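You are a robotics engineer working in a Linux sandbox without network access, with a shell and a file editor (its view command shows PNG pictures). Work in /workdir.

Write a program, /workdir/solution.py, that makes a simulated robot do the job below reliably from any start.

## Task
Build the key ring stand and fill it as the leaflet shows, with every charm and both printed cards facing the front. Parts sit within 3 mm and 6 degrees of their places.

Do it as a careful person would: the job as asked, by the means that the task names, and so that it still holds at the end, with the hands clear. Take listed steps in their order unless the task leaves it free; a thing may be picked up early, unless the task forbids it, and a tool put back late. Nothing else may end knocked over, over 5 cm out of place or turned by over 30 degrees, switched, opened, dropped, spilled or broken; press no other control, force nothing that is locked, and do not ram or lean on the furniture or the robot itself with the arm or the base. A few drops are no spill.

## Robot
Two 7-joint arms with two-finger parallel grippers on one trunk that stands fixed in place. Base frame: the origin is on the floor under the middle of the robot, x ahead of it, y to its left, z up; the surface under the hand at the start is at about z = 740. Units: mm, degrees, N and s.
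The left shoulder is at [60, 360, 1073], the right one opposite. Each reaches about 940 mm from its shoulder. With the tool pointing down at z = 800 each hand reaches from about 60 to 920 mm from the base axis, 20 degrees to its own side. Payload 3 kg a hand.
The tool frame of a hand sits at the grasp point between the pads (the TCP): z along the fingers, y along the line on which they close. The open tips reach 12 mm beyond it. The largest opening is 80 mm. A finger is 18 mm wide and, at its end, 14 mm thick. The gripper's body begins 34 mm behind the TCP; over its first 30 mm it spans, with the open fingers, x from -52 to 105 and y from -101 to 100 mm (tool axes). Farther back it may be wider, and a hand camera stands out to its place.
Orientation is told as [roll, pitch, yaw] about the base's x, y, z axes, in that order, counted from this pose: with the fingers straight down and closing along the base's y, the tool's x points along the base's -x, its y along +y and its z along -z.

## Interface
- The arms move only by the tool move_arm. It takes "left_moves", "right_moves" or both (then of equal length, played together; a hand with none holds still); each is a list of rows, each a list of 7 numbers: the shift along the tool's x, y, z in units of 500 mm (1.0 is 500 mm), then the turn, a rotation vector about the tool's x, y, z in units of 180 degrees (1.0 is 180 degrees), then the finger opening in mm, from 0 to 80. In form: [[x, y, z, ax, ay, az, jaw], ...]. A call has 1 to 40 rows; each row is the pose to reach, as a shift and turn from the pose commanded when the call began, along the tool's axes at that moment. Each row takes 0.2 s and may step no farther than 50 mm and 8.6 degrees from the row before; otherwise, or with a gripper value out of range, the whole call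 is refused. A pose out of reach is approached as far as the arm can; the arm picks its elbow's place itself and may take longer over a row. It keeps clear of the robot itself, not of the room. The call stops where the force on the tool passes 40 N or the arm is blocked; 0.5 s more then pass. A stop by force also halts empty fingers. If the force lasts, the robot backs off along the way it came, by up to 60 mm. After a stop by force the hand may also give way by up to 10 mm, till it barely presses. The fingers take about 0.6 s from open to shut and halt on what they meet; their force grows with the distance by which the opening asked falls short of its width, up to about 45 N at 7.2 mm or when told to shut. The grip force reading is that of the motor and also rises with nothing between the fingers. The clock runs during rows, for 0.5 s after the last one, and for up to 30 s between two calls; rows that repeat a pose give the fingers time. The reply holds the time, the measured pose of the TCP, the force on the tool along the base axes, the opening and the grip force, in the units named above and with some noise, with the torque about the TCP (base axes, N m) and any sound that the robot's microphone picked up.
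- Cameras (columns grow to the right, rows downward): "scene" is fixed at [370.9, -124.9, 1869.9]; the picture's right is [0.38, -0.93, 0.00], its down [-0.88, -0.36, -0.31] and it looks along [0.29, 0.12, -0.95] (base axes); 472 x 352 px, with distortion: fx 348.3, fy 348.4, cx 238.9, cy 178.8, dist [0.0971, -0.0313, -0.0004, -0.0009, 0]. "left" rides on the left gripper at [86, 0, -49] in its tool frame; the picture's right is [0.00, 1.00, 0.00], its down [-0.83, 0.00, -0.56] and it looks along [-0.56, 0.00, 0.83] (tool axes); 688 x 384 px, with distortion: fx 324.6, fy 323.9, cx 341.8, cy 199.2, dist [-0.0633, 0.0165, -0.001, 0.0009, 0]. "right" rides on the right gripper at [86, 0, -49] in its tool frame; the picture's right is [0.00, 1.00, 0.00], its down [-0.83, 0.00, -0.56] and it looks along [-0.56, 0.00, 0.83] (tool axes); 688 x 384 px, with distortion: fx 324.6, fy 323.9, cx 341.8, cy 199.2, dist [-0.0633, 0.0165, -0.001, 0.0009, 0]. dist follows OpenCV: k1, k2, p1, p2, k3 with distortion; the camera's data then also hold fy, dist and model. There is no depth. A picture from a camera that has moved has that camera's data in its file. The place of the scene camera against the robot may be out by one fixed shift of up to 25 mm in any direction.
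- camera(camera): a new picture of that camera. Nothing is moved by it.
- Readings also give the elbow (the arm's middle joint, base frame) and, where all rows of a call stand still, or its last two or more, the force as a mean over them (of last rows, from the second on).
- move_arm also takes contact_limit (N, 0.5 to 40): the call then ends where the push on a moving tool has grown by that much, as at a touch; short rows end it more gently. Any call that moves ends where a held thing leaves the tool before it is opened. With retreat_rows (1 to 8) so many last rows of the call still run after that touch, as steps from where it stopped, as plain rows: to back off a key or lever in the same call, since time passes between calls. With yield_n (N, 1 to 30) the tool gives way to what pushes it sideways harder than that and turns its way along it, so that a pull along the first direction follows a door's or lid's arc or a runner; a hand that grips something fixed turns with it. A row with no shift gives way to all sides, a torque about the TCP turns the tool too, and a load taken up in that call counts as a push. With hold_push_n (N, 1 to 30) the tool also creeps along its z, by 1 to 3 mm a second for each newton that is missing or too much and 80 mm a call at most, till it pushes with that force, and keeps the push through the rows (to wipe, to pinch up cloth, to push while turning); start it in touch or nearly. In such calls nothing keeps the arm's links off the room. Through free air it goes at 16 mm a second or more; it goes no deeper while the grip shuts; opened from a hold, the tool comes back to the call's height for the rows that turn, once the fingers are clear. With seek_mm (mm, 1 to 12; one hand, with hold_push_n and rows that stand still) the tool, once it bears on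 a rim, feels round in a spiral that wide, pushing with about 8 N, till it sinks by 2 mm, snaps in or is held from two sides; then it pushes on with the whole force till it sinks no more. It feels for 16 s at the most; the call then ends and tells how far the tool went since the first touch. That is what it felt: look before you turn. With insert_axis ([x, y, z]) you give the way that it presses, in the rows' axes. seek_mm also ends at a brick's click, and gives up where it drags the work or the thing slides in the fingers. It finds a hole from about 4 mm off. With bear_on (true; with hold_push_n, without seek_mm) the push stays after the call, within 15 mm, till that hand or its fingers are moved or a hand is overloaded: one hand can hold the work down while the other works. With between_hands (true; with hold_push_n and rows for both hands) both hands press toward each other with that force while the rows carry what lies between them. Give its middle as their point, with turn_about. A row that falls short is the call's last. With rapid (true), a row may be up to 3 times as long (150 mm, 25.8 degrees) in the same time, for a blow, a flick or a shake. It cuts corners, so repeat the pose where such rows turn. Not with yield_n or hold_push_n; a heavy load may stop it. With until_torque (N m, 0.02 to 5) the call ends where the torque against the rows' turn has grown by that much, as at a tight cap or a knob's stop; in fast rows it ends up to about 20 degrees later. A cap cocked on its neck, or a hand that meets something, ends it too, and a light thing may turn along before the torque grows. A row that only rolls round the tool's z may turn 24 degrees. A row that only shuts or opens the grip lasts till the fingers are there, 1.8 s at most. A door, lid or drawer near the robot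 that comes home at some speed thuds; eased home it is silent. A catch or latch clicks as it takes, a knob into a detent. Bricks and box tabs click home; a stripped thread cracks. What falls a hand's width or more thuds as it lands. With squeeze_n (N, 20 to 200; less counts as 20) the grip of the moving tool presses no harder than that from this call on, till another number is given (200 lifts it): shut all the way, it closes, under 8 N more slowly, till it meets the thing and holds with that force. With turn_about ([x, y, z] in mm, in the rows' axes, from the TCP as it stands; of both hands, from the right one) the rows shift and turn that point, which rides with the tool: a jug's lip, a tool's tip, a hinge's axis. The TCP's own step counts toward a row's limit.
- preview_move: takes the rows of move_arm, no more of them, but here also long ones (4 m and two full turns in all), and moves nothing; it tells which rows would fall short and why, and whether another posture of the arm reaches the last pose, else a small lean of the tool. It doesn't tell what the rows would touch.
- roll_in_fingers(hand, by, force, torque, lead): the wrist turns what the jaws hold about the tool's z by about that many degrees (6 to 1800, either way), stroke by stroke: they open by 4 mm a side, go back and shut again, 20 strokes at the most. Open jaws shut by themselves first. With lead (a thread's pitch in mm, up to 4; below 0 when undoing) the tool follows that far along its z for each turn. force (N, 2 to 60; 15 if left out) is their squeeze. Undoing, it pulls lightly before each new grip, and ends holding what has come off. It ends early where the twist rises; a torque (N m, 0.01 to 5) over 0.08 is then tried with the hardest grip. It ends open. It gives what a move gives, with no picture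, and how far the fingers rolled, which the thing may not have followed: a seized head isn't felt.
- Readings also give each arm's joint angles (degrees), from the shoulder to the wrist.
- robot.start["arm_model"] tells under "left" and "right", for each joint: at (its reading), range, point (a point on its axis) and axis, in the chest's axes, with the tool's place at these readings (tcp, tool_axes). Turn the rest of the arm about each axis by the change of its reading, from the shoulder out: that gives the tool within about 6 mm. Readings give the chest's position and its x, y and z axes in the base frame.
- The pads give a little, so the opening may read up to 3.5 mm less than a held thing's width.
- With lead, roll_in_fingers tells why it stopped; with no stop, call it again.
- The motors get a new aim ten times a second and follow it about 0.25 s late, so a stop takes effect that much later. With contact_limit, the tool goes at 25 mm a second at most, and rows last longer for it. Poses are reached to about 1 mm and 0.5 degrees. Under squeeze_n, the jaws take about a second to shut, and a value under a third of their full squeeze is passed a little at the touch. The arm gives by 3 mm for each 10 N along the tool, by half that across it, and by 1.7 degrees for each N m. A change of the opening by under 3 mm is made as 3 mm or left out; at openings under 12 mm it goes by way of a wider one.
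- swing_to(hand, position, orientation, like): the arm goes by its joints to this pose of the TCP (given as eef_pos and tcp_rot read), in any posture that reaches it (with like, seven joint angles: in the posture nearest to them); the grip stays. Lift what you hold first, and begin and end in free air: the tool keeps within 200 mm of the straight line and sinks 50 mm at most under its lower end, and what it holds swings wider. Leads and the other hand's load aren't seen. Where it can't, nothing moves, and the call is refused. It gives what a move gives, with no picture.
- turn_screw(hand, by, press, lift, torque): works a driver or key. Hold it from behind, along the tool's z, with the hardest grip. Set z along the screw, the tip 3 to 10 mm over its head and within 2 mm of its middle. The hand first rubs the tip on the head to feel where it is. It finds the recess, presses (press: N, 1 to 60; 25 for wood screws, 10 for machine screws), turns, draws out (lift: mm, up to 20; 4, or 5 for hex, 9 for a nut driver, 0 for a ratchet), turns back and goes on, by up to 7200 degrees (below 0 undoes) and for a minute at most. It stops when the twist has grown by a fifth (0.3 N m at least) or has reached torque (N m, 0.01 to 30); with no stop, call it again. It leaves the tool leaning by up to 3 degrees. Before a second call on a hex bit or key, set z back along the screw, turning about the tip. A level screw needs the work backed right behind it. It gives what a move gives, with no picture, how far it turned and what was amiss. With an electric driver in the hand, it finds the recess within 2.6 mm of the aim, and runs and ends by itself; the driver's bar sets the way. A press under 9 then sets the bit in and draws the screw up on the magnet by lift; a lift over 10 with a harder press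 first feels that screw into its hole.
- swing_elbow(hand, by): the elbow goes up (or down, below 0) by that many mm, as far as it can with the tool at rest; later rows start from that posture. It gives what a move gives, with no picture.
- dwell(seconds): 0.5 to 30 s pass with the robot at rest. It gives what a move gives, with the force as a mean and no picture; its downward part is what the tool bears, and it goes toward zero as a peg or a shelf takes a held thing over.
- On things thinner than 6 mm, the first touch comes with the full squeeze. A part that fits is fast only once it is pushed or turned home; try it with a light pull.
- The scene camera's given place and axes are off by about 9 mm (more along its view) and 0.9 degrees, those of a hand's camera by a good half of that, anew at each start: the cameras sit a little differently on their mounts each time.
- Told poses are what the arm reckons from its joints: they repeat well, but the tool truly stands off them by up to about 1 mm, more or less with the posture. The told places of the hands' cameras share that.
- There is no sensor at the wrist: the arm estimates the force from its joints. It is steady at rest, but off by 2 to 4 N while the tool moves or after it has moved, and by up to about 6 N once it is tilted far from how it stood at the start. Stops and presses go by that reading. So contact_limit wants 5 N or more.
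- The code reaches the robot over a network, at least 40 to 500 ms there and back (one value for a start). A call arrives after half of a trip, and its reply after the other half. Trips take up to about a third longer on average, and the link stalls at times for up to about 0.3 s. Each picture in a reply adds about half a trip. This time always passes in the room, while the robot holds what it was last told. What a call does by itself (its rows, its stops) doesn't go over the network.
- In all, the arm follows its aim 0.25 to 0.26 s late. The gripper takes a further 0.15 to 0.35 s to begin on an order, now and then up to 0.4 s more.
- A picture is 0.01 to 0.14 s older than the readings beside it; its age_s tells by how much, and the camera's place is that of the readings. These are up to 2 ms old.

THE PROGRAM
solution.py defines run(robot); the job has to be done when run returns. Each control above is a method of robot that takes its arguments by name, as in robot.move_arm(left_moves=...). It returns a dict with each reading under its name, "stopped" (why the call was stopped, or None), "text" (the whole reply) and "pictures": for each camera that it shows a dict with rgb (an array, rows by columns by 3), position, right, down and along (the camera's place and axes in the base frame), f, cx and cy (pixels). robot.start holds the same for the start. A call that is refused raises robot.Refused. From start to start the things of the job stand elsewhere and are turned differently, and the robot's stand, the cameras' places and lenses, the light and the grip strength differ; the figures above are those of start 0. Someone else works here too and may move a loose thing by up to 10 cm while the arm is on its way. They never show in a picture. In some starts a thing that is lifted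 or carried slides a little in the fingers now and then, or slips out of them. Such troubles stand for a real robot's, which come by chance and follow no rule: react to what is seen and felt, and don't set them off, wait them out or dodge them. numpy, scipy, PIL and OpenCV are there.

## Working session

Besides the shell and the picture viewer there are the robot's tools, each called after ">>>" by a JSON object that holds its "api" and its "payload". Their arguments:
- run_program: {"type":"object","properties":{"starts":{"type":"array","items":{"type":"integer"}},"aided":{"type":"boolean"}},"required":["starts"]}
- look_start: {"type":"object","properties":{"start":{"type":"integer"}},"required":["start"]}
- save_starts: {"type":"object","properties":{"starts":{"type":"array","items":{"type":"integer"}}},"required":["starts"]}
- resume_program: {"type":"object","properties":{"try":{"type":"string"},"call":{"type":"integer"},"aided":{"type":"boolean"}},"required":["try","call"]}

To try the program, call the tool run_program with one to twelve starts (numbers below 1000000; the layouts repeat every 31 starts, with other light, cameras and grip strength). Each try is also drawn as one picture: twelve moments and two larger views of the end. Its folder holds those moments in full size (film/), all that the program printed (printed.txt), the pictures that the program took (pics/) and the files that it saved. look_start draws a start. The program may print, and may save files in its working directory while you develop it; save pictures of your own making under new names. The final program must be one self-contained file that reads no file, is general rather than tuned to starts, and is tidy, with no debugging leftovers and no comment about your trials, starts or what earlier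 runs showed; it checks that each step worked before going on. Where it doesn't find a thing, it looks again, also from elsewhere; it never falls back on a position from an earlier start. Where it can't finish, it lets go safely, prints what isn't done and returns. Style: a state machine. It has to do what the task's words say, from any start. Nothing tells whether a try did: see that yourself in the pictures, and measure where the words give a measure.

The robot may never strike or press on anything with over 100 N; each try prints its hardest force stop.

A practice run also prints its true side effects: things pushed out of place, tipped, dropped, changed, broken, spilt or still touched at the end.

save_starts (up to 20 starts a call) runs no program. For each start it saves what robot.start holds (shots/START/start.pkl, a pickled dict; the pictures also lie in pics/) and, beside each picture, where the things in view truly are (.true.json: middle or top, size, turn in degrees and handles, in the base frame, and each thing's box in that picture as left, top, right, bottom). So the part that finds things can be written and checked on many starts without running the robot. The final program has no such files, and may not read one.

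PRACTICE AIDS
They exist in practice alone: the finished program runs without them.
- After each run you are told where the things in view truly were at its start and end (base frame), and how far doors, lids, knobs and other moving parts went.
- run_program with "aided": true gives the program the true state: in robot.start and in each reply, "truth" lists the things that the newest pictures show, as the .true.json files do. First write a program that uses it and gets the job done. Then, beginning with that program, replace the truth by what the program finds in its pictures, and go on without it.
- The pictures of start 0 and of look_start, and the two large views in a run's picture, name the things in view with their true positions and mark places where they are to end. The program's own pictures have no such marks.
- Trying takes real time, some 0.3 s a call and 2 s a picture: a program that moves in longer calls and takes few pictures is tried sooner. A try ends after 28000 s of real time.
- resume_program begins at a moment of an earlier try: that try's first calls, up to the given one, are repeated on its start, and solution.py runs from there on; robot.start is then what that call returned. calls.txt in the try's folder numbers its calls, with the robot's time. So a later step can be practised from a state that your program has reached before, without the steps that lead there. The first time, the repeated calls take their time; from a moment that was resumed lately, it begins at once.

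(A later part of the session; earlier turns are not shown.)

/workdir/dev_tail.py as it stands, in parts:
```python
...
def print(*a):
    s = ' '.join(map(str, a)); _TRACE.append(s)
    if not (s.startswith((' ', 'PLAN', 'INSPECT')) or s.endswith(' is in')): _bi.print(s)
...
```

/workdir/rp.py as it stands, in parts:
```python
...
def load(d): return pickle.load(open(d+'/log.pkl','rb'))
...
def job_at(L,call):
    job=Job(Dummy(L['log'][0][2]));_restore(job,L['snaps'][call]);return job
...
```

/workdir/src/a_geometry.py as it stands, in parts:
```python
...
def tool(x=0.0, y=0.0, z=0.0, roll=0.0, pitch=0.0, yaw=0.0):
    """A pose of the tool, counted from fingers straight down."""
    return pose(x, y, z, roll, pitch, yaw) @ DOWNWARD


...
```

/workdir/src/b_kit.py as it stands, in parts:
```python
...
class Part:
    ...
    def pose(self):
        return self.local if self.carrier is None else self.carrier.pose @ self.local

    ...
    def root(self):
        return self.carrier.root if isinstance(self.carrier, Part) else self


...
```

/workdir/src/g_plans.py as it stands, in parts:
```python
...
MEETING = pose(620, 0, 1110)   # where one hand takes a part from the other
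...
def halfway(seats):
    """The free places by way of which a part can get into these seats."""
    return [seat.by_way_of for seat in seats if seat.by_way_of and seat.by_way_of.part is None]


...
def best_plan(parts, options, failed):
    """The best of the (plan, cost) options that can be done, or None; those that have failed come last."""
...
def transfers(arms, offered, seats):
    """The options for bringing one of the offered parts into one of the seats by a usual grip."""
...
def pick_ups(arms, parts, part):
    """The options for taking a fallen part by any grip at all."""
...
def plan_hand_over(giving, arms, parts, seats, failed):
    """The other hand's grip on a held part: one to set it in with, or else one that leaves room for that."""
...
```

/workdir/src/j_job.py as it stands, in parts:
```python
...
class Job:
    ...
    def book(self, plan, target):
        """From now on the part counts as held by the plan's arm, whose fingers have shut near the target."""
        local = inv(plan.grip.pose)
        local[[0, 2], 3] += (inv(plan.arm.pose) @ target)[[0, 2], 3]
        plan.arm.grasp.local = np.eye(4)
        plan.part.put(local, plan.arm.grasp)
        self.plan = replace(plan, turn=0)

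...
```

```bash
cd /workdir && sed -n 400,760p src/j_job.py
```

```text
        if part.carrier is None:
            return Seat(label, part.name, levelled(part))
        return Seat(label, part.name, part.local @ tipped(-part.lean), Seat(label, "", None, part=part.carrier))

    def drag(self):
        """Slides a carrier over the board by the part that stands in it, a stretch at a time."""
        arm, carrier, way = self.plan.arm, self.plan.part.root, self.plan.drag
        square, gap = inv(levelled(carrier)) @ arm.aim, arm.gap
        hold, twisted = raised(square, 2), False
        while way and arm.gap < gap + 10:
            count = 2 if twisted else 4
            place, way = way[:count][-1], way[count:]
            if arm.margin(place @ hold) < 0:
                break
            arm.move((place @ hold, SLOW))
            carrier.local = place
            if twisted or arm.gap > gap + 0.6:
                self.follow_twist(arm, carrier, square, arm.gap - gap)
                hold, twisted = inv(carrier.pose) @ arm.aim, arm.gap > gap + 0.6
            if np.linalg.norm(arm.force[:2]) > 12:
                break
        return self.end_drag(arm, carrier)

    def hoist(self):
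        """Feet that hang over the board's edge would catch on it: the handle, canted in its slot, lifts them."""
        arm, start = self.plan.arm, self.plan.arm.aim
        foot = pose(*self.plan.part.pose[:3, 3]) @ pose(z=-SEAT_DEPTH / 2)
        canted = foot @ pose(pitch=7.5) @ inv(foot) @ start
        shift = self.plan.drag[-1] @ inv(self.base.pose)
        arm.move((canted, CREEP), (raised(canted, 5), CREEP), (shift @ raised(canted, 5), SLOW), (shift @ start, CREEP))
        self.base.local = self.plan.drag[-1]
        return self.end_drag(arm, self.base)

    def end_drag(self, arm, carrier):
        self.let_go(self.plan)
        if self.measure(arm.look(), carrier):
            return State.CHOOSE
        self.missing = self.loose()
        return State.SEARCH

    def follow_twist(self, arm, carrier, hold, pried):
        """A dragged thing lags behind by as much as it pries the fingers open; a picture tells which way."""
        picture, results = arm.look(), []
        for way in (1, -1):
            carrier.local = levelled(carrier, arm.pose @ pose(yaw=way * (1.5 + 3.1 * max(pried, 0))) @ inv(hold))
            fit([picture], self.parts, {carrier: [4, 4, 1, 0.5, 0.5, 2]})
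            results.append((support([picture], self.parts, [carrier], play=1.0), carrier.local))
        carrier.local = levelled(carrier, max(results, key=lambda result: result[0])[1])

    def let_go(self, plan, by=30):
        plan.arm.move(jaw=max(plan.opening, min(plan.arm.gap + 5, 80)))
        plan.arm.move((backed_off(plan.arm.aim, by), CAREFUL))

    def set_in(self):
        """Carries the held part over its seat, measures both, feels the part in and lets it go."""
        arm, part, seat = self.plan.arm, self.plan.part, self.plan.seat
        host, before = seat.host and seat.host.part, seat.pose
        self.travel(arm, raised(seat.pose @ inv(arm.grasp.local @ part.local), seat.depth + HOVER))
        picture = self.look_holding(arm)
        if host and not self.measure(picture, host.root):
            return State.SEARCH
        if distance_between(seat.pose, before) > 5:
            return State.SET_IN
        target = self.seen_pose(picture, host)[0] @ seat.local if host and host.carrier else seat.pose
        unmoved, slid = self.refit(picture, arm.grasp, IN_FINGERS, SLID)
        if part.shape in CARDS and not self.plan.examined and unmoved < max(0.62, slid - 0.07):
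            return State.EXAMINE
        if not self.feel_in(arm, target @ inv(arm.grasp.local @ part.local), seat):
            raise Trouble(f"the {seat.label} does not go in")
        part.put(seat.local, host, lean_of(part))
        self.let_go(self.plan)
        return State.CHECK

    def look_holding(self, arm, *watched):
        picture = arm.look(*watched)
        if self.plan.part.held and self.plan.arm.gap < EMPTY:
            raise Trouble(f"the {self.plan.part.name} is gone from the fingers")
        return picture

    def feel_in(self, arm, goal, seat):
        """Lowers the part a little past the rim, circles there until it sinks, and pushes it home."""
        def height():
            return arm.pose[2, 3] - goal[2, 3]

        arm.move((raised(goal, seat.depth + 2.5), SLOW))
        aim = pose(*(arm.aim - arm.pose)[:2, 3] / 2) @ goal
        pressing = raised(aim, seat.depth - 5.5)
        arm.move((pressing, CREEP))
        for radius in self.plan.handling.circles:
            if seat.depth - 3.8 < height() < seat.depth + 2:
                drive({arm: [pose(yaw=angle) @ pose(radius) @ pose(yaw=-angle) @ pressing
                             for angle in range(0, 361, 45)] + [pressing]})
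        if height() <= seat.depth - 3.8:
            for push in (2.5, 6) if not seat.drop else (-seat.drop,):
                arm.move((raised(aim, -push), CREEP))
                if height() < 2:
                    break
            if height() < seat.drop + 2.5 or (self.plan.attempts and height() < seat.depth / 2):
                arm.move((raised(aim, height() - 0.3), SLOW))
                return True
        arm.move((raised(aim, seat.depth + HOVER), SLOW))
        return False

    def check(self):
        """Makes sure from a picture that the part sits in its seat; for a card only one from the front will do."""
        arm, part, seat = self.plan.arm, self.plan.part, self.plan.seat
        if seat is part.origin and part.root is not self.base:
            return State.CHOOSE
        at_a_glance = part.shape not in CARDS and self.astray(arm.look(), [part]) == []
        if not at_a_glance and self.astray(self.front_view(arm, part.middle[2]), [part]):
            return State.RECOVER
        self.tick_off(seat, part)
        return State.CHOOSE

    def tick_off(self, seat, part):
        if seat in self.due():
            seat.part = part
            print(f"{seat.label} is in")

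    def front_view(self, arm, height):
        """A picture of the stand from the front that shows what is at this height."""
        self.travel(arm, arm.within_reach(levelled(self.base) @ tool(-170, 0, max(230, height - DECK_Z + 130), pitch=-25)))
        return arm.look()

    def astray(self, picture, parts):
        """Those parts of the stand that the picture does not show in their seats."""
        self.measure(picture, self.base)
        sights = [(part, *self.seen_pose(picture, part)) for part in parts]
        return [part for part, seen, quality in sights if quality < SEATED
                or distance_between(seen, part.pose) > 3.5 or angle_between(seen, part.pose) > 5]

    def retreat(self):
        """Takes an empty hand back from whatever it met; a part that was not between the fingers is looked for."""
        missed = self.plan.arm.jaw == 0 and not self.plan.drag
        self.let_go(self.plan)
        return State.RECOVER if missed else State.CHOOSE

    def search(self):
        """Looks for things that are no longer where they were, first near those places, then all over."""
        pictures, sought = [], list(self.missing)
        holding = self.plan.arm if self.held_by(self.plan.arm) else None
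        for attempt, (back, aside, yaw) in enumerate(((50, 0, 0), (0, 60, -90), (120, 120, -45), (120, -120, 0))):
            seen_from = []
            for x, y in sorted((part.pose[:2, 3] for part in self.missing), key=lambda place: place[1]):
                if all(abs(y - other) > 150 for other in seen_from):
                    seen_from.append(y)
                    arm = holding or (self.left if y > -100 else self.right)
                    view = tool(x - back, y + aside * arm.sign, 1080 if holding else 1030, yaw=yaw * arm.sign)
                    self.travel(arm, arm.within_reach(view))
                    pictures.append(self.look_holding(arm))
            for part in list(self.missing):
                near = np.clip(part.pose[:2, 3] + [[-130], [130]], *KIT_AREA)
                self.locate(pictures, part, near if attempt < 2 else KIT_AREA, last_known=True)
            if not self.missing:
                self.just_found = sought
                return State.SET_IN if holding else State.CHOOSE
        raise Trouble(f"the {self.missing[0].name} is not to be found")

    def recover(self):
        """Looks for a fallen part: where it was last, where it came from and was to go, and then all over."""
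        part = self.plan.part
        seats = [seat for seat in (part.origin, self.plan.seat) if seat and seat.host]
        expected = [seat.pose @ tipped(lean_of(part)) for seat in seats] + [part.pose]
        last, origin = part.middle[:2], part.origin.pose[:2, 3]
        back = np.clip(origin - last, -40, 40) if part.held else 0
        part.put(part.pose, None, fallen=True)
        others, seen_from = [other for other in self.parts if other is not part], []
        for spot in (last + back, origin, *(place[:2, 3] for place in expected), *SEARCH_SPOTS):
            if all(np.linalg.norm(spot - other) > 70 for other in seen_from):
                seen_from.append(spot)
                if self.find_near(spot, part, others, expected):
                    break
        else:
            print(f"the {part.name} is not to be found")
            self.parts = others
            return State.CHOOSE
        self.just_found = [part]
        for seat, place in zip(seats, expected):
            if part.shape.coincide(place, part.pose, 4) and (part.shape not in CARDS or angle_between(place, part.pose) < 30):
                part.put(seat.local, seat.host.part, lean_of(part))
                self.tick_off(seat, part)
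        return State.CHOOSE

    def find_near(self, spot, part, others, expected):
        """Looks at a spot from four sides; tells whether the fallen part lies there."""
        arm, size, pictures = self.left if spot[1] > -100 else self.right, np.ptp(part.shape.points, axis=0).max(), []
        part.local = pose(z=-ENDLESS)
        for yaw in (65, -20, -105, -190):
            view = arm.within_reach(tool(*spot, 940 if size < 150 else 1000, yaw=yaw * arm.sign))
            while view[2, 3] < ALOFT and room(obstacles(others), [view], 14)[0] < 20:
                view = arm.within_reach(raised(view, 15))
            self.travel(arm, view, jaw=14)
            pictures.append(arm.look())
        self.measure_around(pictures, others)
        reach = 100 + size / 2
        region = np.array([[*(spot - reach), TABLE_Z - 12], [*(spot + reach), 1000]])
        found = find_fallen(pictures, self.parts, part, region, expected) >= WELL_SEEN
        if found and part.shape in CARDS:
            face_forward(part, sum(lettering(picture, self.parts, part) for picture in pictures))
        return found

    def measure_around(self, pictures, parts):
        """Fits anew what the pictures show of the loose things; one that has been knocked away is sought."""
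        roots = [part for part in parts if part.carrier is None]
        for root in roots:
            if root.shape in PATTERNS and not root.fallen and 0 < support(pictures, parts, [root], 1.0, 400) < WELL_SEEN:
                self.missing = [root]
                self.locate(pictures, root, np.clip(root.pose[:2, 3] + [[-130], [130]], *KIT_AREA), last_known=True)
            elif root.shape in (BASE, HOLDER, RACK):
                root.local = levelled(root)
        fit(pictures, parts, {root: FIXED if root is self.table else LOOSE for root in roots}, search=False)

    def push(self):
        """Feels for the floor behind a card, and slides the card along with the finger tips."""
        plan, self.just_found = self.plan, []
        arm, start, end = plan.arm, plan.sweep[0], plan.sweep[-1]
        self.pushes, plan.part.misses = self.pushes + 1, 0
        self.travel(arm, raised(start, 30), jaw=plan.opening)
        arm.look()
        arm.move((raised(start, 5), SLOW), (raised(start, -3.5), CREEP))
        felt = arm.pose[2, 3] - start[2, 3]
        height, back = felt - 0.3 if felt > -2.3 else 0.0, pose(*(6 * unit((start - end)[:3, 3])))
        arm.move((raised(start, height), CREEP), (raised(end, height), SLOW))
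        plan.part.local = back @ end @ inv(start) @ plan.part.local
        arm.move((back @ raised(end, 4), SLOW), (back @ raised(end, 30), CAREFUL))
        return State.RECOVER

    def pick_up(self):
        """Takes a fallen part as it lies."""
        plan, self.just_found = self.plan, []
        target = plan.taking
        self.travel(plan.arm, backed_off(plan.entry, 45 if lies_low(target) else 30), jaw=plan.opening)
        plan.arm.look()
        self.close_on(plan, target)
        self.book(plan, target)
        plan.arm.move((raised(target, SEAT_DEPTH + HOVER), SLOW))
        return State.EXAMINE if plan.part.shape in CARDS else State.REGRIP

    def examine(self):
        """Shows both faces of a held card to the other camera, to tell its place in the fingers and its front."""
        arm, part = self.plan.arm, self.plan.part
        looker, shown = self.other(arm), MEETING @ tool(y=60 * arm.sign, roll=-50 * arm.sign)
        view = tool(pitch=-30, yaw=90 * arm.sign)
        view[:3, 3] = apply(shown, np.array([0, 0, 30])) - apply(view @ looker.mount, np.array([0, 0, 190]))
        self.park(looker)
        self.rise(arm)
        counts, places = 0, []
        for spin in (0, 180):
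            if not (arm.swing(shown @ pose(yaw=spin)) and (spin or looker.swing(view))):
                raise Trouble(f"the {part.name} cannot be shown to the other hand")
            picture = self.look_holding(looker, arm)
            if find_in_fingers(picture, self.parts, part) < WELL_SEEN:
                raise Trouble(f"the {part.name} is not to be made out in the fingers")
            counts = counts + lettering(picture, self.parts, part)
            places.append(to_vector(arm.grasp.local))
        arm.grasp.local = from_vector(np.mean(places, axis=0))
        face_forward(part, counts)
        self.plan.examined = True
        looker.move((backed_off(view, 60), FAST))
        return State.REGRIP

    def regrip(self):
        """Goes on to the seat if the grip allows that; otherwise the other hand is to take the part over."""
        plan, part = self.plan, self.plan.part
        plan = self.plan = replace(plan, grip=Grip(inv(part.pose) @ plan.arm.pose, plan.grip.width, 0))
        due = [seat for seat in self.due() if seat.wants == part.name]
        for seats in (due, halfway(due)):
            setting = best_plan(self.parts, settings(plan, seats), self.failed)
            if setting:
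                self.plan = replace(setting, attempts=plan.attempts, examined=plan.examined)
                self.book(self.plan, plan.arm.pose)
                self.park(self.other(plan.arm))
                if plan.arm.aim[2, 3] > ALOFT:
                    seated = setting.seat.pose @ setting.grip.pose
                    plan.arm.swing(plan.arm.within_reach(raised(seated, MEETING[2, 3] - seated[2, 3])))
                return State.SET_IN
        self.relay = plan_hand_over(plan, self.arms, self.parts, due + halfway(due), self.failed)
        if self.relay is None:
            raise Trouble(f"no way to grip the {part.name} anew")
        return State.HAND_OVER

    def hand_over(self):
        """Both hands meet in free air, and the empty one takes the part from the other."""
        giving, taking = self.plan, self.relay
        self.failed.append(taking.key)
        self.park(taking.arm)
        self.rise(giving.arm)
        for place in meetings(giving, taking):
            if all(plan.arm.swing(place @ backed_off(plan.hold, STAND_OFF)) for plan in (giving, taking)):
                break
        else:
            raise Trouble(f"the hands cannot meet at the {giving.part.name}")
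        giving.arm.move((place @ giving.hold, CAREFUL))
        try:
            taking.arm.move((backed_off(taking.taking, 30), CAREFUL), jaw=taking.opening)
            self.look_holding(taking.arm, giving.arm)
            target = taking.taking
            self.close_on(taking, target)
            self.book(replace(taking, attempts=giving.attempts), target)
        finally:
            self.let_go(taking if self.plan is giving else giving, STAND_OFF)
        return State.REGRIP

    def inspect(self):
        """Looks the finished stand over from the front; a card that is not in its seat after all is sought again."""
        doubted = [seat.part for seat in self.seats]
        for height in (DECK_Z, DECK_Z + 200):
            doubted = self.astray(self.front_view(self.left, height), doubted)
        for seat in self.seats:
            if seat.part in doubted and seat.part.shape in CARDS and self.setbacks < MOST_SETBACKS:
                self.plan, seat.part = replace(self.plan, part=seat.part, seat=seat), None
                self.setbacks += 4
                return State.RECOVER
        for part in doubted:
            print(f"a {part.name} may not be fully home")
        return State.FINISH

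    def set_down(self, arm, part):
        """Lays a part that will go in nowhere on a free spot of the board."""
        hold, solids = inv(arm.pose) @ part.pose, obstacles(self.parts, arm)
        height = BOARD_Z + 4 + max(apply(hold, part.shape.points)[:, 2].max(), 12)
        spots = [tool(x, y, height, yaw=yaw) for x in (600, 680, 760) for y in range(-400, 401, 40) for yaw in (0, 90)]
        spots = [spot for spot in spots if arm.margin(spot) > 10]
        spot = spots[room(solids, [raised(spot, 15) for spot in spots], 80, [(hold, part.shape.bulk)]).argmax()]
        self.rise(arm)
        self.travel(arm, raised(spot, HOVER))
        arm.move((spot, CREEP))
        part.put(part.pose, None, fallen=True)
        self.let_go(self.plan)

    def finish(self):
        for arm in self.arms:
            part = self.held_by(arm)
            if part:
                self.set_down(arm, part)
            self.park(arm)
        undone = [seat.label for seat in self.seats if seat.part is None]
        print("not done: " + ", ".join(undone) if undone or not self.seats else "the stand is built and filled")


def run(robot):
    Job(robot).run()
```

```bash
cd /workdir && cat src/e_stray.py mk.py dev_tail.py h.py
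```

```text
# -------------------------------------------------------------------- finding a thing that fell

class Traces:
    """The edges in a picture that no known part accounts for, as a field and as pairs of rays."""

    def __init__(self, picture, parts):
        self.picture, self.eye = picture, picture.camera[:3, 3]
        occluders, unknown = picture.occluders(parts), np.ones(picture.rgb.shape[:2], np.float32)
        known = [Edges(picture, part, occluders) for part in parts]
        self.known, self.shown = np.vstack([edges.points for edges in known]), np.concatenate([edges.hits() for edges in known])
        for pixel in picture.project(self.known)[0]:
            cv2.circle(unknown, np.rint(pixel).astype(int).tolist(), 2, 0, -1)
        self.unknown = unknown
        unknown[picture.fingers_row:] = 0
        du, dv = picture.slopes
        doubled = np.dstack([(du * du - dv * dv).sum(2), (2 * du * dv).sum(2)])     # twice the edge's angle
        contrast = np.maximum(np.sqrt(np.linalg.norm(doubled, axis=2)) - 1.0, 0)
        self.field = cv2.GaussianBlur(unit(doubled) * (unknown * contrast / (contrast + 5))[..., None], (0, 0), 1.3)
        detector = cv2.createLineSegmentDetector(cv2.LSD_REFINE_STD, 0.8, 0.6, 1.0)
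        segments = np.vstack([detector.detect(np.ascontiguousarray(picture.rgb[..., k], np.uint8))[0].reshape(-1, 2, 2)
                              for k in range(3)])
        segments = segments[np.linalg.norm(segments[:, 1] - segments[:, 0], axis=1) > 14]
        segments = segments[sample(unknown, np.linspace(segments[:, 0], segments[:, 1], 12)).mean(0) > 0.55]
        self.rays = picture.rays(segments)

    def verdict(self, parts, part):
        """Of the part's edge points in view that no other edge lies near: how many are met, and how many there are.

        A known edge that the part would hide counts as one of them, and as met if it is missing.
        """
        edges = Edges(self.picture, part, self.picture.occluders(parts))
        own = sample(self.unknown, edges.pixels[None])[0] > 0.5 if len(edges.points) else []
        behind = Solids([(part.pose, part.shape.boxes)]).hide(self.known, self.eye)
        return np.array([edges.hits()[own].sum() + (~self.shown[behind]).sum() / 2, np.sum(own) + behind.sum() / 2])

    def evidence(self, points, along):
        """How plainly an edge in the given direction runs through each point of a table of points."""
        pixels, inside = self.picture.project(points)
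        du, dv = np.moveaxis(unit(self.picture.project(points + 0.5 * along)[0] - pixels), -1, 0)
        field = np.concatenate([sample(self.field, pixels[k:k + 30000]) for k in range(0, len(pixels), 30000)])
        return inside * (field[..., 0] * (dv * dv - du * du) - field[..., 1] * 2 * du * dv)


def stray_lines(traces, region, count=80):
    """The ends of straight edges in the region that two pictures show and the others bear out."""
    lines, sources = [], []
    for first, second in itertools.permutations(traces, 2):
        planes = [unit(np.cross(trace.rays[:, 0], trace.rays[:, 1])) for trace in (first, second)]
        depths = planes[1] @ (second.eye - first.eye) / (first.rays @ planes[1].T + 1e-12)
        ends = np.swapaxes(first.eye + depths[..., None] * first.rays[:, :, None], 1, 2)
        spans = (second.rays[:, 0] * second.rays[:, 1]).sum(1)
        valid = (np.einsum("abk,bek->abe", unit(ends.mean(2) - second.eye), second.rays) > spans[:, None]).all(2)
        valid &= ((ends > region[0]) & (ends < region[1])).all((2, 3)) & (np.abs(planes[0] @ planes[1].T) < 0.97)
        valid &= np.linalg.norm(ends[:, :, 1] - ends[:, :, 0], axis=2) > 15
        lines.extend(ends[valid])
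        sources.extend((first, segment) for segment in np.nonzero(valid)[0])
    if not lines:
        return []
    lines, kept, used = np.array(lines), [], set()
    points, ways = np.linspace(lines[:, 0], lines[:, 1], 12, axis=1), unit(lines[:, 1:] - lines[:, :1])
    for index in np.argsort(-sum(np.maximum(trace.evidence(points, ways).mean(1), 0) ** 0.5 for trace in traces)):
        line = lines[index]
        if sources[index] not in used and len(kept) < count and all(
                np.abs(line - other[::way]).max() > 3 for other in kept for way in (1, -1)):
            kept.append(line)
        used.add(sources[index])
    return kept


def line_frame(start, end):
    """A frame at the start of a line with its x along it."""
    hinge = np.cross([1, 0, 0], unit(end - start) + [0, 1e-6, 0])
    return from_vector(np.r_[start, unit(hinge) * np.degrees(np.arccos(unit(end - start)[0]))])


def swept_poses(shape, lines):
    """The poses in which an edge of the shape ends where one of the lines does, at every roll about it."""
    rolls, poses = np.array([pose(roll=angle) for angle in range(0, 360, 3)]), []
    for strand in np.flatnonzero(np.bincount(shape.strand) > 6):
        points = shape.points[shape.strand == strand]
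        edge = points[[0, -1]] + np.outer([-1, 1], points[1] - points[0])
        for line, way, own_way in itertools.product(lines, (1, -1), (1, -1)):
            if 0.55 < np.linalg.norm(line[1] - line[0]) / np.linalg.norm(edge[1] - edge[0]) < 1.08:
                poses.extend(line_frame(*line[::way]) @ rolls @ inv(line_frame(*edge[::own_way])))
    return np.array(poses).reshape(-1, 4, 4)


def find_in_fingers(picture, parts, card):
    """Fits a held card that may have turned far between the pads; returns how well the picture bears it out."""
    grasp, results = card.carrier, []
    before = grasp.local
    for turn in sorted(range(-96, 97, 12), key=abs):
        grasp.local = pose(z=6, pitch=turn) @ pose(z=-6) @ before
        fit([picture], parts, {grasp: [3, 0.4, 3, 0.2, 4, 0.2]})
        results.append((support([picture], parts, [card]), grasp.local))
        if results[-1][0] > 0.85:
            break
    quality, grasp.local = max(results, key=lambda result: result[0])
    return quality


def flips(shape):
    """The four ways round in which a card takes up the same room."""
    return [pose(*shape.middle) @ pose(roll=roll, yaw=yaw) @ pose(*-shape.middle) for roll in (0, 180) for yaw in (0, 180)]


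def lettering(picture, parts, card):
    """For each way round: how many points of the card's line of print show ink, and how many are in view."""
    half_width, low, high = CARDS[card.shape]
    spots = grid_probes(0, [-1.2], np.linspace(-half_width, half_width, 40), np.linspace(low, high, 6))[:, :3]
    either_way = [Part(card.name, card.shape, card.pose @ flip) for flip in flips(card.shape)]
    eye, occluders, counts = picture.camera[:3, 3], picture.occluders(parts + either_way), []
    contrast = np.linalg.norm(np.dstack(picture.slopes), axis=2) / (cv2.blur(picture.rgb.sum(2), (15, 15)) + 60)
    for flip in flips(card.shape):
        points = apply(card.pose @ flip, spots)
        pixels, clear = picture.project(points)
        clear &= unit(points - eye) @ (card.pose @ flip)[:3, 0] > 0.35
        clear &= ~np.any([occluders.hide(apply(card.pose @ flip, spots + [0, y, z]), eye)
                          for y in (-2, 2) for z in (-2, 2)], axis=0)
        counts.append([(clear & (sample(contrast, pixels[None])[0] > 0.03)).sum(), clear.sum()])
    return np.array(counts)


def face_forward(card, counts):
    """Books a card as lying the way round that its lettering shows; a face out of view may or may not be printed."""
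    options = [card.local @ flip for flip in flips(card.shape)]
    likely = (counts[:, 0] + 4) / (counts[:, 1] + 20) + [0.01 * option[2, 2] * card.fallen for option in options]
    card.local = options[likely.argmax()]


def lies_at_rest(part, others):
    """Whether a part touches something without lying inside it."""
    points = apply(part.pose, (part.shape.points - part.shape.middle) * 0.9 + part.shape.middle)
    buried = sum(other.shape.contains(apply(inv(other.pose), points + [0, 0, 1.5])) for other in others)
    return Solids([(part.pose, part.shape.bulk)]).clearances(obstacles(others)).min() < 4 and np.mean(buried > 0) < 0.3


def find_fallen(pictures, parts, part, region, expected):
    """Moves a part to the pose, of any tilt, in which the pictures show it; returns how well they do."""
    shape, others = part.shape, [other for other in parts if other is not part]
    traces = [Traces(picture, others) for picture in pictures]
    guesses = np.concatenate([expected, swept_poses(shape, stray_lines(traces, region))])
    for count, keep in ((14, 3000), (120, 3000)):
        some = np.random.default_rng(0).permutation(len(shape.points))[:count]
        points, along = (vectors[some] @ np.swapaxes(guesses[:, :3, :3], 1, 2) for vectors in (shape.points, shape.along))
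        points += guesses[:, None, :3, 3]
        scores = sum(trace.evidence(points, along).mean(1) for trace in traces) - 9 * (points[..., 2].min(1) < region[0, 2])
        guesses = guesses[np.argsort(-scores)[:keep]]
    distinct = list(expected)
    for guess in guesses:
        if len(distinct) < len(expected) + 6 and not any(shape.coincide(guess, other, 3) for other in distinct):
            distinct.append(guess)
    results = []
    for part.local in distinct:
        fit(pictures, parts, {part: [1.5, 1.5, 1.5, 2, 2, 2]})
        met, count = sum(trace.verdict(parts, part) for trace in traces) * [lies_at_rest(part, others), 1]
        results.append((met - 0.5 * count, met / max(count, 100), part.local))
    _, quality, part.local = max(results, key=lambda result: result[0])
    return quality


"""mk.py [final] | [stop N] [resume RUNDIR CALL] [hook FILE]"""
import sys,glob,pickle,base64
src=''.join(open(f).read() for f in sorted(glob.glob('/workdir/src/[a-y]_*.py')))
a=sys.argv[1:]
if 'final' not in a:
    cfg=''
    if 'stop' in a: cfg+=f"_STOP_AFTER = {a[a.index('stop')+1]}\n"
    if 'hook' in a: cfg+=open(a[a.index('hook')+1]).read()+'\n'
    if 'resume' in a:
        d,c=a[a.index('resume')+1:][:2];L=pickle.load(open(d+'/log.pkl','rb'))
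        print('snapshots at',list(L['snaps']))
        st=dict(L['log'][0][2]);st['pictures']={k:{kk:vv for kk,vv in v.items() if kk!='rgb'} for k,v in st['pictures'].items()}
        if 'scene' in a: L['snaps'][int(c)]=pickle.load(open(a[a.index('scene')+1],'rb'))[1]
        cfg+='_RESUME = %r\n'%base64.b64encode(pickle.dumps(dict(start=st,snap=L['snaps'][int(c)],call=int(c)))).decode()
    src+=open('/workdir/dev_tail.py').read().replace('#CONFIG\n',cfg)
open('/workdir/solution.py','w').write(src)


# ================= development wrapper =================
import pickle as _pickle, base64 as _b64, time as _time, traceback as _tb
np.set_printoptions(precision=2, suppress=True, linewidth=200)
import builtins as _bi
_TRACE = []
def print(*a):
    s = ' '.join(map(str, a)); _TRACE.append(s)
    if not (s.startswith((' ', 'PLAN', 'INSPECT')) or s.endswith(' is in')): _bi.print(s)
_SHAPES = {k: v for k, v in globals().items() if isinstance(v, Shape)}
class _Logged:
    def __init__(s, robot, start):
        s.robot, s.start, s.log, s.t, s.last = robot, start, [('start', None, start)], 0, 'left'
        s.Refused = robot.Refused
    def err(s, a, r, rows):
        arm = getattr(s.job, a); T = tool(*r[a + '_eef_pos'], *r[a + '_tcp_rot']); aim = arm.aim
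        if rows: aim = aim @ from_vector(np.array(rows[-1][:6]) * np.repeat([500, 180], 3))
        return np.r_[(T - aim)[:3, 3], to_vector(T @ inv(aim))[3:]].round(1)
    def __getattr__(s, name):
        def call(**k):
            r = getattr(s.robot, name)(**k); s.log.append((name, k, r)); s.t = r.get('time', s.t)
            if name != 'camera':
                side = [a for a in ('left', 'right') if a + '_moves' in k] or [k.get('hand', 'left')]
                if name == 'dwell': side = [s.last]
                s.last = side[-1]
                a = side[0]; rows = k.get(a + '_moves', [])
                snd = [l for l in r['text'].split('\n') if 'sound' in l.lower() or 'reach' in l.lower()]
                print(f"    #{len(s.log)-1+_OFFSET} {s.t:.0f}s {name[:4]} {''.join(x[0] for x in side)} n{len(rows)}", np.array(r[a + '_eef_pos']), 'e', s.err(a, r, rows), 'F', np.array(r[a + '_wrist_force']).round(1),
                      'gap', r[a + '_finger_gap'], r[a + '_grasp_force'], r['stopped'] or '', *snd)
            else:
                print(f"    #{len(s.log)-1+_OFFSET} cam {k['camera']}")
            return r
        return call
def _snapshot(job):
    def ref(c):
        if c is None: return None
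        for a in job.arms:
            if c is a.grasp: return a.side
        return job.parts.index(c)
    simple = {k: v for k, v in vars(job).items() if isinstance(v, (int, float, bool, str, np.ndarray, type(None)))}
    return dict(parts=[(p.name, [k for k, v in _SHAPES.items() if v is p.shape][0], p.local, ref(p.carrier), p.lean) for p in job.parts],
                seats={s.label: ref(s.part) if s.part in job.parts else 0 for s in job.seats if s.part}, fallen=[p.fallen for p in job.parts],
                origins=[p.origin and (p.origin.local, p.origin.host and ref(p.origin.host.part)) for p in job.parts], found=[ref(p) for p in job.just_found], simple=simple,
                arms=[{k: v for k, v in vars(a).items() if isinstance(v, (int, float, np.ndarray))} for a in job.arms])
def _restore(job, snap):
    job.parts = [Part(n, _SHAPES[s], np.eye(4)) for n, s, *_ in snap['parts']]
    for p, (n, s, local, c, lean) in zip(job.parts, snap['parts']):
        p.local, p.lean, p.carrier = local, lean, None if c is None else job.parts[c]
    vars(job).update(snap['simple'])
    job.base = job.parts[0]; job.rack = [p for p in job.parts if p.shape is RACK][0]
    job.board = next((p for p in job.parts if p.shape is BOARD), None) or Part('board', BOARD, levelled(job.rack) @ RACK_TO_BOARD)
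    job.seats = leaflet(job.base)
    if isinstance(snap['seats'], list):
        old = [s.label for s in job.seats[:8]] + [f'{c} key ring in row {r}' for c, r in zip('yellow blue red white red red white white blue blue yellow yellow'.split(), '111123322332')]
        snap = dict(snap, seats={l: k for l, k in zip(old, snap['seats']) if k is not None})
    for s in job.seats: s.part = job.parts[snap['seats'][s.label]] if s.label in snap['seats'] else None
    for p, f, o in zip(job.parts, snap.get('fallen', []), snap.get('origins', [])):
        p.fallen = f; p.origin = o and Seat('former place', p.name, o[0], None if o[1] is None else Seat('', '', None, part=job.parts[o[1]]))
    job.just_found = [job.parts[k] for k in snap.get('found', [])]
    for a, d in zip(job.arms, snap['arms']): vars(a).update(d)
    if job.board not in job.parts: job.parts.insert(1, job.board)
    job.table = next((p for p in job.parts if p.shape is TABLE), None)
    if not job.table:
        r = job.rack.pose; job.table = Part('table', TABLE, pose(505.7 + 50 * (r[0, 3] > 728), 580 + 50 * round((r[1, 3] - 270) / 50), TABLE_Z)); job.parts.insert(1, job.table)
        job.left.wall = job.table.pose[1, 3]
_fit, _support = fit, support
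def fit(pictures, parts, doubts, *a, **k):
    before = {p: p.pose for p in doubts}
    r = _fit(pictures, parts, doubts, *a, **k)
    if _VERBOSE[0]:
        for p in doubts: print('      fit', p.name, to_vector(inv(before[p]) @ p.pose))
    return r
def support(pictures, parts, wanted, *a, **k):
    r = _support(pictures, parts, wanted, *a, **k)
    if _VERBOSE[0]: print('      support', wanted[0].name, np.round(r, 2))
    return r
_astray = Job.astray
def _astray2(self, picture, parts):
    if len(parts) > 1:
        v = _VERBOSE[0]; _VERBOSE[0] = False
        self.measure(picture, self.base)
        for seat in self.seats:
            if seat.part in parts:
                found, quality = self.seen_pose(picture, seat.part)
                print("INSPECT", seat.label, to_vector(inv(seat.part.pose) @ found).round(1), round(quality, 2))
        r = _astray(self, picture, parts); _VERBOSE[0] = v
        return r
    return _astray(self, picture, parts)
Job.astray = _astray2
_face_forward = face_forward
def face_forward(card, counts):
    print('      lettering', counts.tolist()); _face_forward(card, counts)
_VERBOSE = [False]; _OFFSET = 0; _RESUME = None; _STOP_AFTER = None; _HOOK = None
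#CONFIG
def run(robot):
    global _OFFSET
    snaps = {}
    res = _pickle.loads(_b64.b64decode(_RESUME)) if _RESUME else None
    R = _Logged(robot, res['start'] if res else robot.start)
    job = R.job = Job(R)
    if res:
        _restore(job, res['snap']); _OFFSET = res['call']
    count = [0]
    for st in State:
        def wrap(name, f):
            def g():
                if name == 'survey' and res and not snaps:
                    return State.CHOOSE
                _VERBOSE[0] = name != 'survey'
                if name == 'choose':
                    try: snaps[len(R.log) - 1 + _OFFSET] = _snapshot(job)
                    except Exception as e: print('no snapshot', e)
                    count[0] += 1
                    if _STOP_AFTER and count[0] > _STOP_AFTER: return None
                print(f"  [{name}]")
                r = f()
                if name == 'recover':
                    p = job.plan.part; print('FOUND', p.name, 'fallen' if p.fallen else 'seated', p.middle.round(), 'x', p.pose[:3, 0], 'z', p.pose[:3, 2])
                if r in (State.TAKE, State.PICK_UP, State.HAND_OVER, State.PUSH) or name == 'regrip':
                    p = job.relay if r is State.HAND_OVER else job.plan
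                    print(f"PLAN @{len(R.log)-1+_OFFSET}", p.arm.side, p.part.name, '->', p.seat.label if p.seat else 'drag' if p.drag else 'push' if isinstance(p, Push) else 'scoop' if p.sweep else 'free', *([] if p.seat or p.drag or p.part.held else [p.entry[:3, 3].round(), p.entry[:3, 2]]),
                          np.round(p.grip.pose[:3, 3]), p.grip.pose[:3, 2], p.grip.width)
                return r
            return g
        setattr(job, st.value, wrap(st.value, getattr(job, st.value)))
    if _HOOK: _HOOK(job, R)
    try:
        job.run()
    except Exception:
        print(_tb.format_exc())
    finally:
        if getattr(robot, 'replay', False) is not True:
            _pickle.dump(dict(log=R.log, snaps=snaps, offset=_OFFSET, resumed=res), open('log.pkl', 'wb'))
        print('END', R.t)
        if getattr(robot, 'replay', False) is not True: open('trace.txt', 'w').write('\n'.join(_TRACE) + '\n')
    return job
def _drop(job, R, row):
    """practice only: opens the fingers in the given row of the carry"""
    arm, seat, part = job.plan.arm, job.plan.seat, job.plan.part
    goal = raised(seat.pose @ inv(arm.grasp.local @ part.local), seat.depth + HOVER)
    path = arm.path(*plan_route(arm, job.parts, goal, arm.gap))[:row + 4]
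    rows = [[*map(float, to_vector(inv(arm.aim) @ t) / np.repeat([500, 180], 3)), 0.0 if k < row else float(job.plan.opening)] for k, t in enumerate(path)]
    arm.read(R.move_arm(**{arm.side + '_moves': rows})); arm.aim = path[-1]
    arm.move(jaw=0)
    print('DROPPED', part.name, 'row', row, 'at', path[min(row + 1, len(path) - 1)][:3, 3].round())
    raise Stopped('artificial drop')
def _HOOK(job, R):
    rng = np.random.default_rng(_SEED + int(R.start['left_eef_pos'][0] * 10))
    inner = job.set_in; dropped = []
    which = _WHICH(rng)
    def set_in():
        part = job.plan.part
        if part in dropped or not which(part, len(dropped)): return inner()
        dropped.append(part)
        _drop(job, R, int(rng.integers(*_ROWS)))
    job.set_in = set_in
_HOOK0 = _HOOK
def _HOOK(job, R):
    _HOOK0(job, R)
    inner = job.plans
    def plans(due):
        best = lambda o: best_plan(job.parts, o, job.failed)
        for part in [p for p in job.parts if p.fallen and p.misses < 2 and any(s.wants == p.name for s in due)]:
            yield best(transfers(job.arms, [part], [seat for seat in due if seat.wants == part.name]))
            yield best(pick_ups(job.arms, job.parts, part))
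            yield best(scoops(job.arms, job.parts, part))
            yield best(pushes(job.arms, job.parts, part, job.rack, job.table.pose[0, 3]))
        yield from inner(due)
    job.plans = plans
_SEED=2;_ROWS=(3,6);MOST_SETBACKS=20;MOST_PUSHES=25
def _WHICH(rng): return lambda part,n: part.shape is KEY_RING and part.origin.host.part.shape is RACK and n<5
```

```bash
cd /workdir && cat dryall.sh tr.sh rp.py && ls v/sc_*.pkl && grep -n "^PLAN\|FOUND\|DROPPED\|^[a-z_]*: " runs/040_start113/trace.txt | tail -40
```

```text
export OMP_NUM_THREADS=1 OPENBLAS_NUM_THREADS=1 Q=1; seq 0 30 | xargs -P 2 -I{} sh -c 'echo {} $(python t15.py {} 2>&1 | grep -E "TROUBLE|ops|Error" | head -2)' | sort -n | cut -c1-110 | awk '{printf "%s | ", $0} END {print ""}' | sed 's/worst room.margin//g'
# tr.sh RUNDIR FROM TO: trace without vision lines
grep -v "fit \|support\|cam \|dwel" $1/trace.txt | awk -v a=$2 -v b=$3 '{ if (match($0,/#[0-9]+/)) n=substr($0,RSTART+1,RLENGTH-1)+0; if (n>=a && n<=b) print }' | sed 's/  */ /g' | cut -c1-${4:-150}
# offline replay of a logged run with the current sources
from devlib import *
def load(d): return pickle.load(open(d+'/log.pkl','rb'))
exec(open('/workdir/dev_tail.py').read().split('_fit, _support = fit')[0].replace("globals().items()","list(globals().items())"))
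import builtins;print=builtins.print
class Dummy:
    Refused=KeyError
    def __init__(s,start): s.start=start
def job_at(L,call):
    job=Job(Dummy(L['log'][0][2]));_restore(job,L['snaps'][call]);return job
def reply(L,call): return L['log'][call-L['offset']][2]
def picture(L,job,call):
    side=L['log'][call-L['offset']][1]['camera'];arm=job.left if side=='left' else job.right
    for c in range(call,L['offset'],-1):
        if L['log'][c-L['offset']][0]!='camera': arm.read(reply(L,c));break
    return Picture(reply(L,call)['pictures'][side],arm)
def resurvey(L):
    """survey with the current sources from the logged pictures"""
    class Rep:
        Refused=KeyError
        def __init__(s): s.start=L['log'][0][2];s.i=0
        def __getattr__(s,name):
            def f(**k):
                while True:
                    s.i+=1;n,a,r=L['log'][s.i]
                    if n==name: return r
            return f
    job=Job(Rep());job.survey();return job
def gam(im,g=.7): return (255*(im/255.)**g).astype(np.uint8)
def both(p,parts,s,crop=None,only=None):
    a=overlay(p,parts,s=s,crop=crop,only=only);r=overlay(p,parts,s=s,crop=crop,only=[Part('',SIDE,pose(z=1e5))])
    return gam(np.hstack([r,a]) if a.shape[1]<=900 else np.vstack([r,a]))
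restore=_restore;snapshot=_snapshot
def last_pictures(L,job,c,n=4):
    cs=[k for k in range(L['offset']+1,c+1) if L['log'][k-L['offset']][0]=='camera'][-n:]
    return [picture(L,job,k) for k in cs]
v/sc_024_start74_0.pkl
v/sc_024_start74_1.pkl
v/sc_024_start74_2.pkl
v/sc_024_start74_3.pkl
v/sc_024_start74_4.pkl
v/sc_024_start74_5.pkl
v/sc_024_start74_6.pkl
v/sc_025_start0_0.pkl
v/sc_025_start13_0.pkl
v/sc_025_start16_0.pkl
v/sc_025_start21_0.pkl
v/sc_025_start28_0.pkl
v/sc_025_start5_0.pkl
v/sc_025_start9_0.pkl
v/sc_026_start74_207.pkl
v/sc_026_start74_227.pkl
v/sc_026_start74_239.pkl
v/sc_026_start74_308.pkl
v/sc_026_start74_355.pkl
v/sc_028_start109_185.pkl
v/sc_028_start109_91.pkl
v/sc_028_start110_254.pkl
v/sc_038_start114_409.pkl
v/sc_038_start117_529.pkl
v/sc_038_start117_583.pkl
v/sc_038_start117_601.pkl
v/sc_038_start117_621.pkl
v/sc_038_start117_639.pkl
154:PLAN @280 right white -> white key ring in row 1 [ 0.  0. 53.] [ 0. -0. -1.] 2
187:PLAN @292 left red -> red key ring in row 1 [ 0.  0. 52.] [ 0.  0. -1.] 2
201:DROPPED red row 3 at [597. 304. 908.]
202:set_in: artificial drop
234:FOUND red fallen [592. 342. 802.] x [ 0.99 -0.01  0.1 ] z [-0.1   0.    0.99]
236:PLAN @314 left red -> red key ring in row 1 [ 0.  0. 52.] [ 0.  0. -1.] 2
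262:PLAN @331 left red -> red key ring in row 1 [-0.  0. 53.] [ 0.    0.01 -1.  ] 2
295:PLAN @343 left yellow -> yellow key ring in row 1 [ 0.  0. 52.] [ 0.  0. -1.] 2
307:DROPPED yellow row 5 at [610. 151. 908.]
308:set_in: artificial drop
340:FOUND yellow fallen [602. 190. 789.] x [ 0.99 -0.02  0.1 ] z [-0.1  -0.01  0.99]
342:PLAN @363 left yellow -> scoop [604. 212. 810.] [-0.16 -0.31 -0.94] [-0. 25. 42.] [ 0.   -0.41 -0.91] 2
368:PLAN @380 left yellow -> yellow key ring in row 1 [ 0. 26. 42.] [-0.   -0.4  -0.92] 2
401:PLAN @392 left blue -> blue key ring in row 1 [ 0.  0. 52.] [ 0.  0. -1.] 2
415:PLAN @398 left blue -> blue key ring in row 1 [ 0.  0. 52.] [ 0.  0. -1.] 2
427:DROPPED blue row 3 at [573. 165. 978.]
428:set_in: artificial drop
830:FOUND blue fallen [614.  27. 828.] x [ 1.   -0.02  0.06] z [-0.06  0.    1.  ]
832:PLAN @584 left blue -> blue key ring in row 1 [ 0.  0. 52.] [ 0.  0. -1.] 2
844:DROPPED blue row 5 at [646. 261. 978.]
845:set_in: artificial drop
877:FOUND blue fallen [608. 256. 764.] x [-0.32  0.01 -0.95] z [-0.12 -0.99  0.03]
879:PLAN @604 left blue -> push [599. 203. 770.] [ 0.34  0.   -0.94] [0. 0. 0.] [0. 0. 1.] 0
919:FOUND blue fallen [625. 385. 757.] x [-0.   -0.02 -1.  ] z [-0.2  -0.98  0.02]
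921:PLAN @624 left blue -> push [619. 343. 771.] [ 0.17  0.17 -0.97] [0. 0. 0.] [0. 0. 1.] 0
969:FOUND blue fallen [629. 403. 757.] x [ 0.   -0.01 -1.  ] z [-0.23 -0.97  0.01]
971:PLAN @644 left blue -> push [622. 367. 771.] [ 0.17  0.17 -0.97] [0. 0. 0.] [0. 0. 1.] 0
1013:FOUND blue fallen [635. 423. 757.] x [ 0.01 -0.02 -1.  ] z [-0.31 -0.95  0.01]
1015:PLAN @662 left blue -> push [626. 385. 771.] [ 0.17  0.17 -0.97] [0. 0. 0.] [0. 0. 1.] 0
1053:FOUND blue fallen [639. 437. 757.] x [ 0.01  0.   -1.  ] z [-0.34 -0.94 -0.01]
1055:PLAN @680 left blue -> push [629. 388. 767.] [ 0.  0. -1.] [0. 0. 0.] [0. 0. 1.] 0
1095:FOUND blue fallen [642. 451. 753.] x [-0.09 -0.34 -0.94] z [-0.2  -0.91  0.35]
1097:PLAN @700 left blue -> push [632. 402. 769.] [ 0.17  0.   -0.98] [0. 0. 0.] [0. 0. 1.] 0
1137:FOUND blue fallen [644. 473. 742.] x [ 0. -0. -1.] z [-0.22 -0.98 -0.  ]
1139:PLAN @718 left blue -> free [644. 474. 757.] [ 0. -0. -1.] [-15.   0.  20.] [1. 0. 0.] 22.0
1165:regrip: no way to grip the blue anew
1167:regrip: no way to grip the blue anew
1169:regrip: no way to grip the blue anew
1171:regrip: no way to grip the blue anew
1173:regrip: no way to grip the blue anew
```

```bash
cd /workdir && bash tr.sh runs/040_start113 718 770 | cut -c1-200 | head -120
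```

```text
 #719 1728s move l n40 [643.4 473.7 786.7] e [-0.2 0. -0. 0.2 -0.1 0. ] F [ 1. -1.6 -0.3] gap 34.0 0.2 
 #722 1732s move l n5 [643.9 473.8 756.9] e [ 0.2 0.2 0.2 -0.3 0.2 0. ] F [ 1.3 -0.4 -0.3] gap 34.0 0.0 
 #723 1734s move l n1 [643.7 474.1 756.8] e [-0. 0.5 0.1 -0.3 0.2 0. ] F [ 1. -0.5 -0.2] gap 20.7 41.9 
 #724 1736s move l n5 [644. 474. 784.9] e [ 0.3 0.4 0.2 -0.3 0.2 0. ] F [ 0.2 -1.1 -1.5] gap 20.7 42.0 
 [examine]
 #725 1740s move l n19 [ 640. 241.3 1061. ] e [ 0. 1.3 1. -0.2 -0. -0. ] F [3. 0.4 1. ] gap 20.7 42.4 
 #726 1743s swin l n0 [ 619.6 59.5 1109.4] e [ -20.4 -180.5 49.4 -50. 0. -0.1] F [ 0.6 -0.7 1.2] gap 20.7 41.7 
 #727 1746s swin r n0 [ 615. -39. 1172.] e [175.2 306.3 111.5 23.1 -23.2 88.4] F [-1. 0.2 0.8] gap 14.3 0.0 
 #730 1754s swin l n0 [ 620.6 60. 1110. ] e [ 0.9 0.3 0.6 0.2 -137.6 -115.3] F [1.4 0. 0.4] gap 20.7 42.1 
 lettering [[0, 0], [0, 480], [0, 0], [0, 333]]
 #733 1757s move r n3 [ 615.1 -69.8 1224.2] e [-0.2 -0.5 0.6 0.1 0.2 -0.4] F [-0.2 -0.5 0. ] gap 14.3 0.2 
 [regrip]
regrip: no way to grip the blue anew
 [regrip]
regrip: no way to grip the blue anew
 [regrip]
regrip: no way to grip the blue anew
 [regrip]
regrip: no way to grip the blue anew
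 [regrip]
regrip: no way to grip the blue anew
 [finish]
 #734 1764s swin r n0 [ 440. -345.1 1059.7] e [-175.3 -275.8 -163.9 -23.3 23.5 -87.8] F [-1.4 -0.5 1.3] gap 14.3 0.1 
 #735 1772s move l n38 [760.4 240.1 802.3] e [ 0.4 0.1 0.9 -0. -0.4 -0.2] F [ 0.5 -1.6 0.6] gap 20.7 42.4 
 #736 1775s move l n8 [760.2 239.9 787.9] e [ 0.2 -0.1 2.5 0. -0.3 0.2] F [-0.9 0.3 1.8] gap 20.7 42.2 
 #737 1776s move l n1 [760.2 239.9 785.6] e [ 0.2 -0.1 0.2 -0.1 -0.3 0.2] F [ 0.3 -0.4 -1.2] gap 33.8 0.1 
 #738 1777s move l n3 [760.7 240.3 816.3] e [ 0.7 0.3 0.9 0. -0.4 0.2] F [ 2.5 -2.1 -0.9] gap 33.8 0.1 
 #739 1780s move l n8 [ 639.4 239.6 1060. ] e [-0.6 -0.4 0. 0. -0.4 0.1] F [ 1.6 -2. -2.1] gap 33.8 0.0 
 #740 1782s swin l n0 [ 439.9 345.2 1060. ] e [-200.1 105.2 0. -0.1 0. -0.2] F [ 1.2 -2.7 0.3] gap 33.8 0.0 
not done: blue key ring in row 1, red key ring in row 2, red key ring in row 3, white key ring in row 3, white key ring in row 2, blue key ring in row
END 1782.3
```

```bash
cd /workdir && cat devlib.py | head -30; cat > t50.py <<'E'
from rp import *
L=load('runs/040_start113');job=job_at(L,718)
due=job.due();print([s.label for s in due])
part=[p for p in job.parts if p.fallen][0]
plan=best_plan(job.parts,pick_ups(job.arms,job.parts,part),[])
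print(plan.arm.side,plan.grip.pose.round(2),plan.grip.width,plan.opening)
arm=plan.arm;arm.pose=plan.taking;job.plan=plan;job.book(plan,plan.taking);plan=job.plan
arm.pose=MEETING@tool(y=60,roll=-50)
due=[s for s in due if s.wants==part.name]
seats=due+halfway(due)
fin=best_plan(job.parts,transfers(job.arms,[part],seats),[]);print('final',fin and (fin.arm.side,fin.seat.label))
print(plan_hand_over(plan,job.arms,job.parts,seats,[]))
for p in job.parts:
    if p.name=='blue': print(p.pose[:3,3].round(),p.root.name, p.fallen)
E
python t50.py
```

```text
import pickle,glob,json,time,sys,re
import numpy as np,cv2
np.set_printoptions(precision=2,suppress=True,linewidth=170)
for _f in sorted(glob.glob('/workdir/src/[a-y]_*.py')): exec(compile(open(_f).read(),_f,'exec'))
class FakeArm:
    def __init__(s,side,st,gap=12):
        s.side=side;s.calibration=np.eye(4);s.gap=gap
        s.mount=inv(tool(*st[side+'_eef_pos'],*st[side+'_tcp_rot']))@told_pose(st['pictures'][side])
def loadlog(path,skip=0):
    log=pickle.load(open(path,'rb'));A={s:FakeArm(s,log[0]) for s in('left','right')}
    return [Picture(r['pictures'][s],A[s]) for r in log[skip:] for s in A if s in r.get('pictures',{})],A
def overlay(p,parts,s=2,only=None,crop=None):
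    im=cv2.resize(p.rgb.clip(0,255).astype(np.uint8),None,fx=s,fy=s,interpolation=cv2.INTER_CUBIC);occ=p.occluders(parts)
    off=np.arange(-3,3.1,.5)
    for part in only or parts:
        e=Edges(p,part,occ);st=e.strength(off);m,w=nearest_peaks(st,off,np.zeros(len(st)),1.)
        for q,ok in zip(e.pixels,(abs(m)<1)&(w>.15)):
            cv2.circle(im,tuple(np.round(((q+.5)*s-.5)*16).astype(int).tolist()),12,(0,255,0) if ok else (255,0,255),-1,cv2.LINE_AA,4)
    if crop: im=im[int(crop[1]*s):int(crop[3]*s),int(crop[0]*s):int(crop[2]*s)]
    return im
def save(n,im): cv2.imwrite(n,np.ascontiguousarray(im[:,:,::-1]) if im.ndim==3 else im)
def tile(ims,c=2):
    ims=list(ims)+[ims[0]*0]*(-len(ims)%c)
    return np.vstack([np.hstack(ims[i:i+c]) for i in range(0,len(ims),c)])
def truth(start):
    T={}
    for f in glob.glob(f'/workdir/shots/{start%31}/pics/*.true.json'):
        for t in json.load(open(f))['things']: T[(t['name'],tuple(t['centre']))]=t
    return list(T.values())
def ortho(p,frame,w,h,s=2):
['blue key ring in row 1', 'red key ring in row 2']
left [[ -0.   -0.    1.  -15. ]
 [  0.   -1.    0.    0. ]
 [  1.    0.    0.   20.5]
 [  0.    0.    0.    1. ]] 22.0 34.0
final ('left', 'blue key ring in row 1')
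Plan(arm=<devlib.Arm object at 0x7fe91bb60a50>, part=<devlib.Part object at 0x7fe936356d00>, grip=Grip(pose=array([[  0.,   1.,   0.,   0.],
       [ -1.,   0.,   0.,  -0.],
       [  0.,   0.,   1., -13.],
       [  0.,   0.,   0.,   1.]]), width=np.float64(2.0), cost=np.float64(2.16666666611665)), opening=np.float64(14.0), turn=0.0, seat=None, drag=None, sweep=(), attempts=0, examined=False)
[ 641.   49. 1100.] grasp False
[709. 263. 771.] card rack False
```

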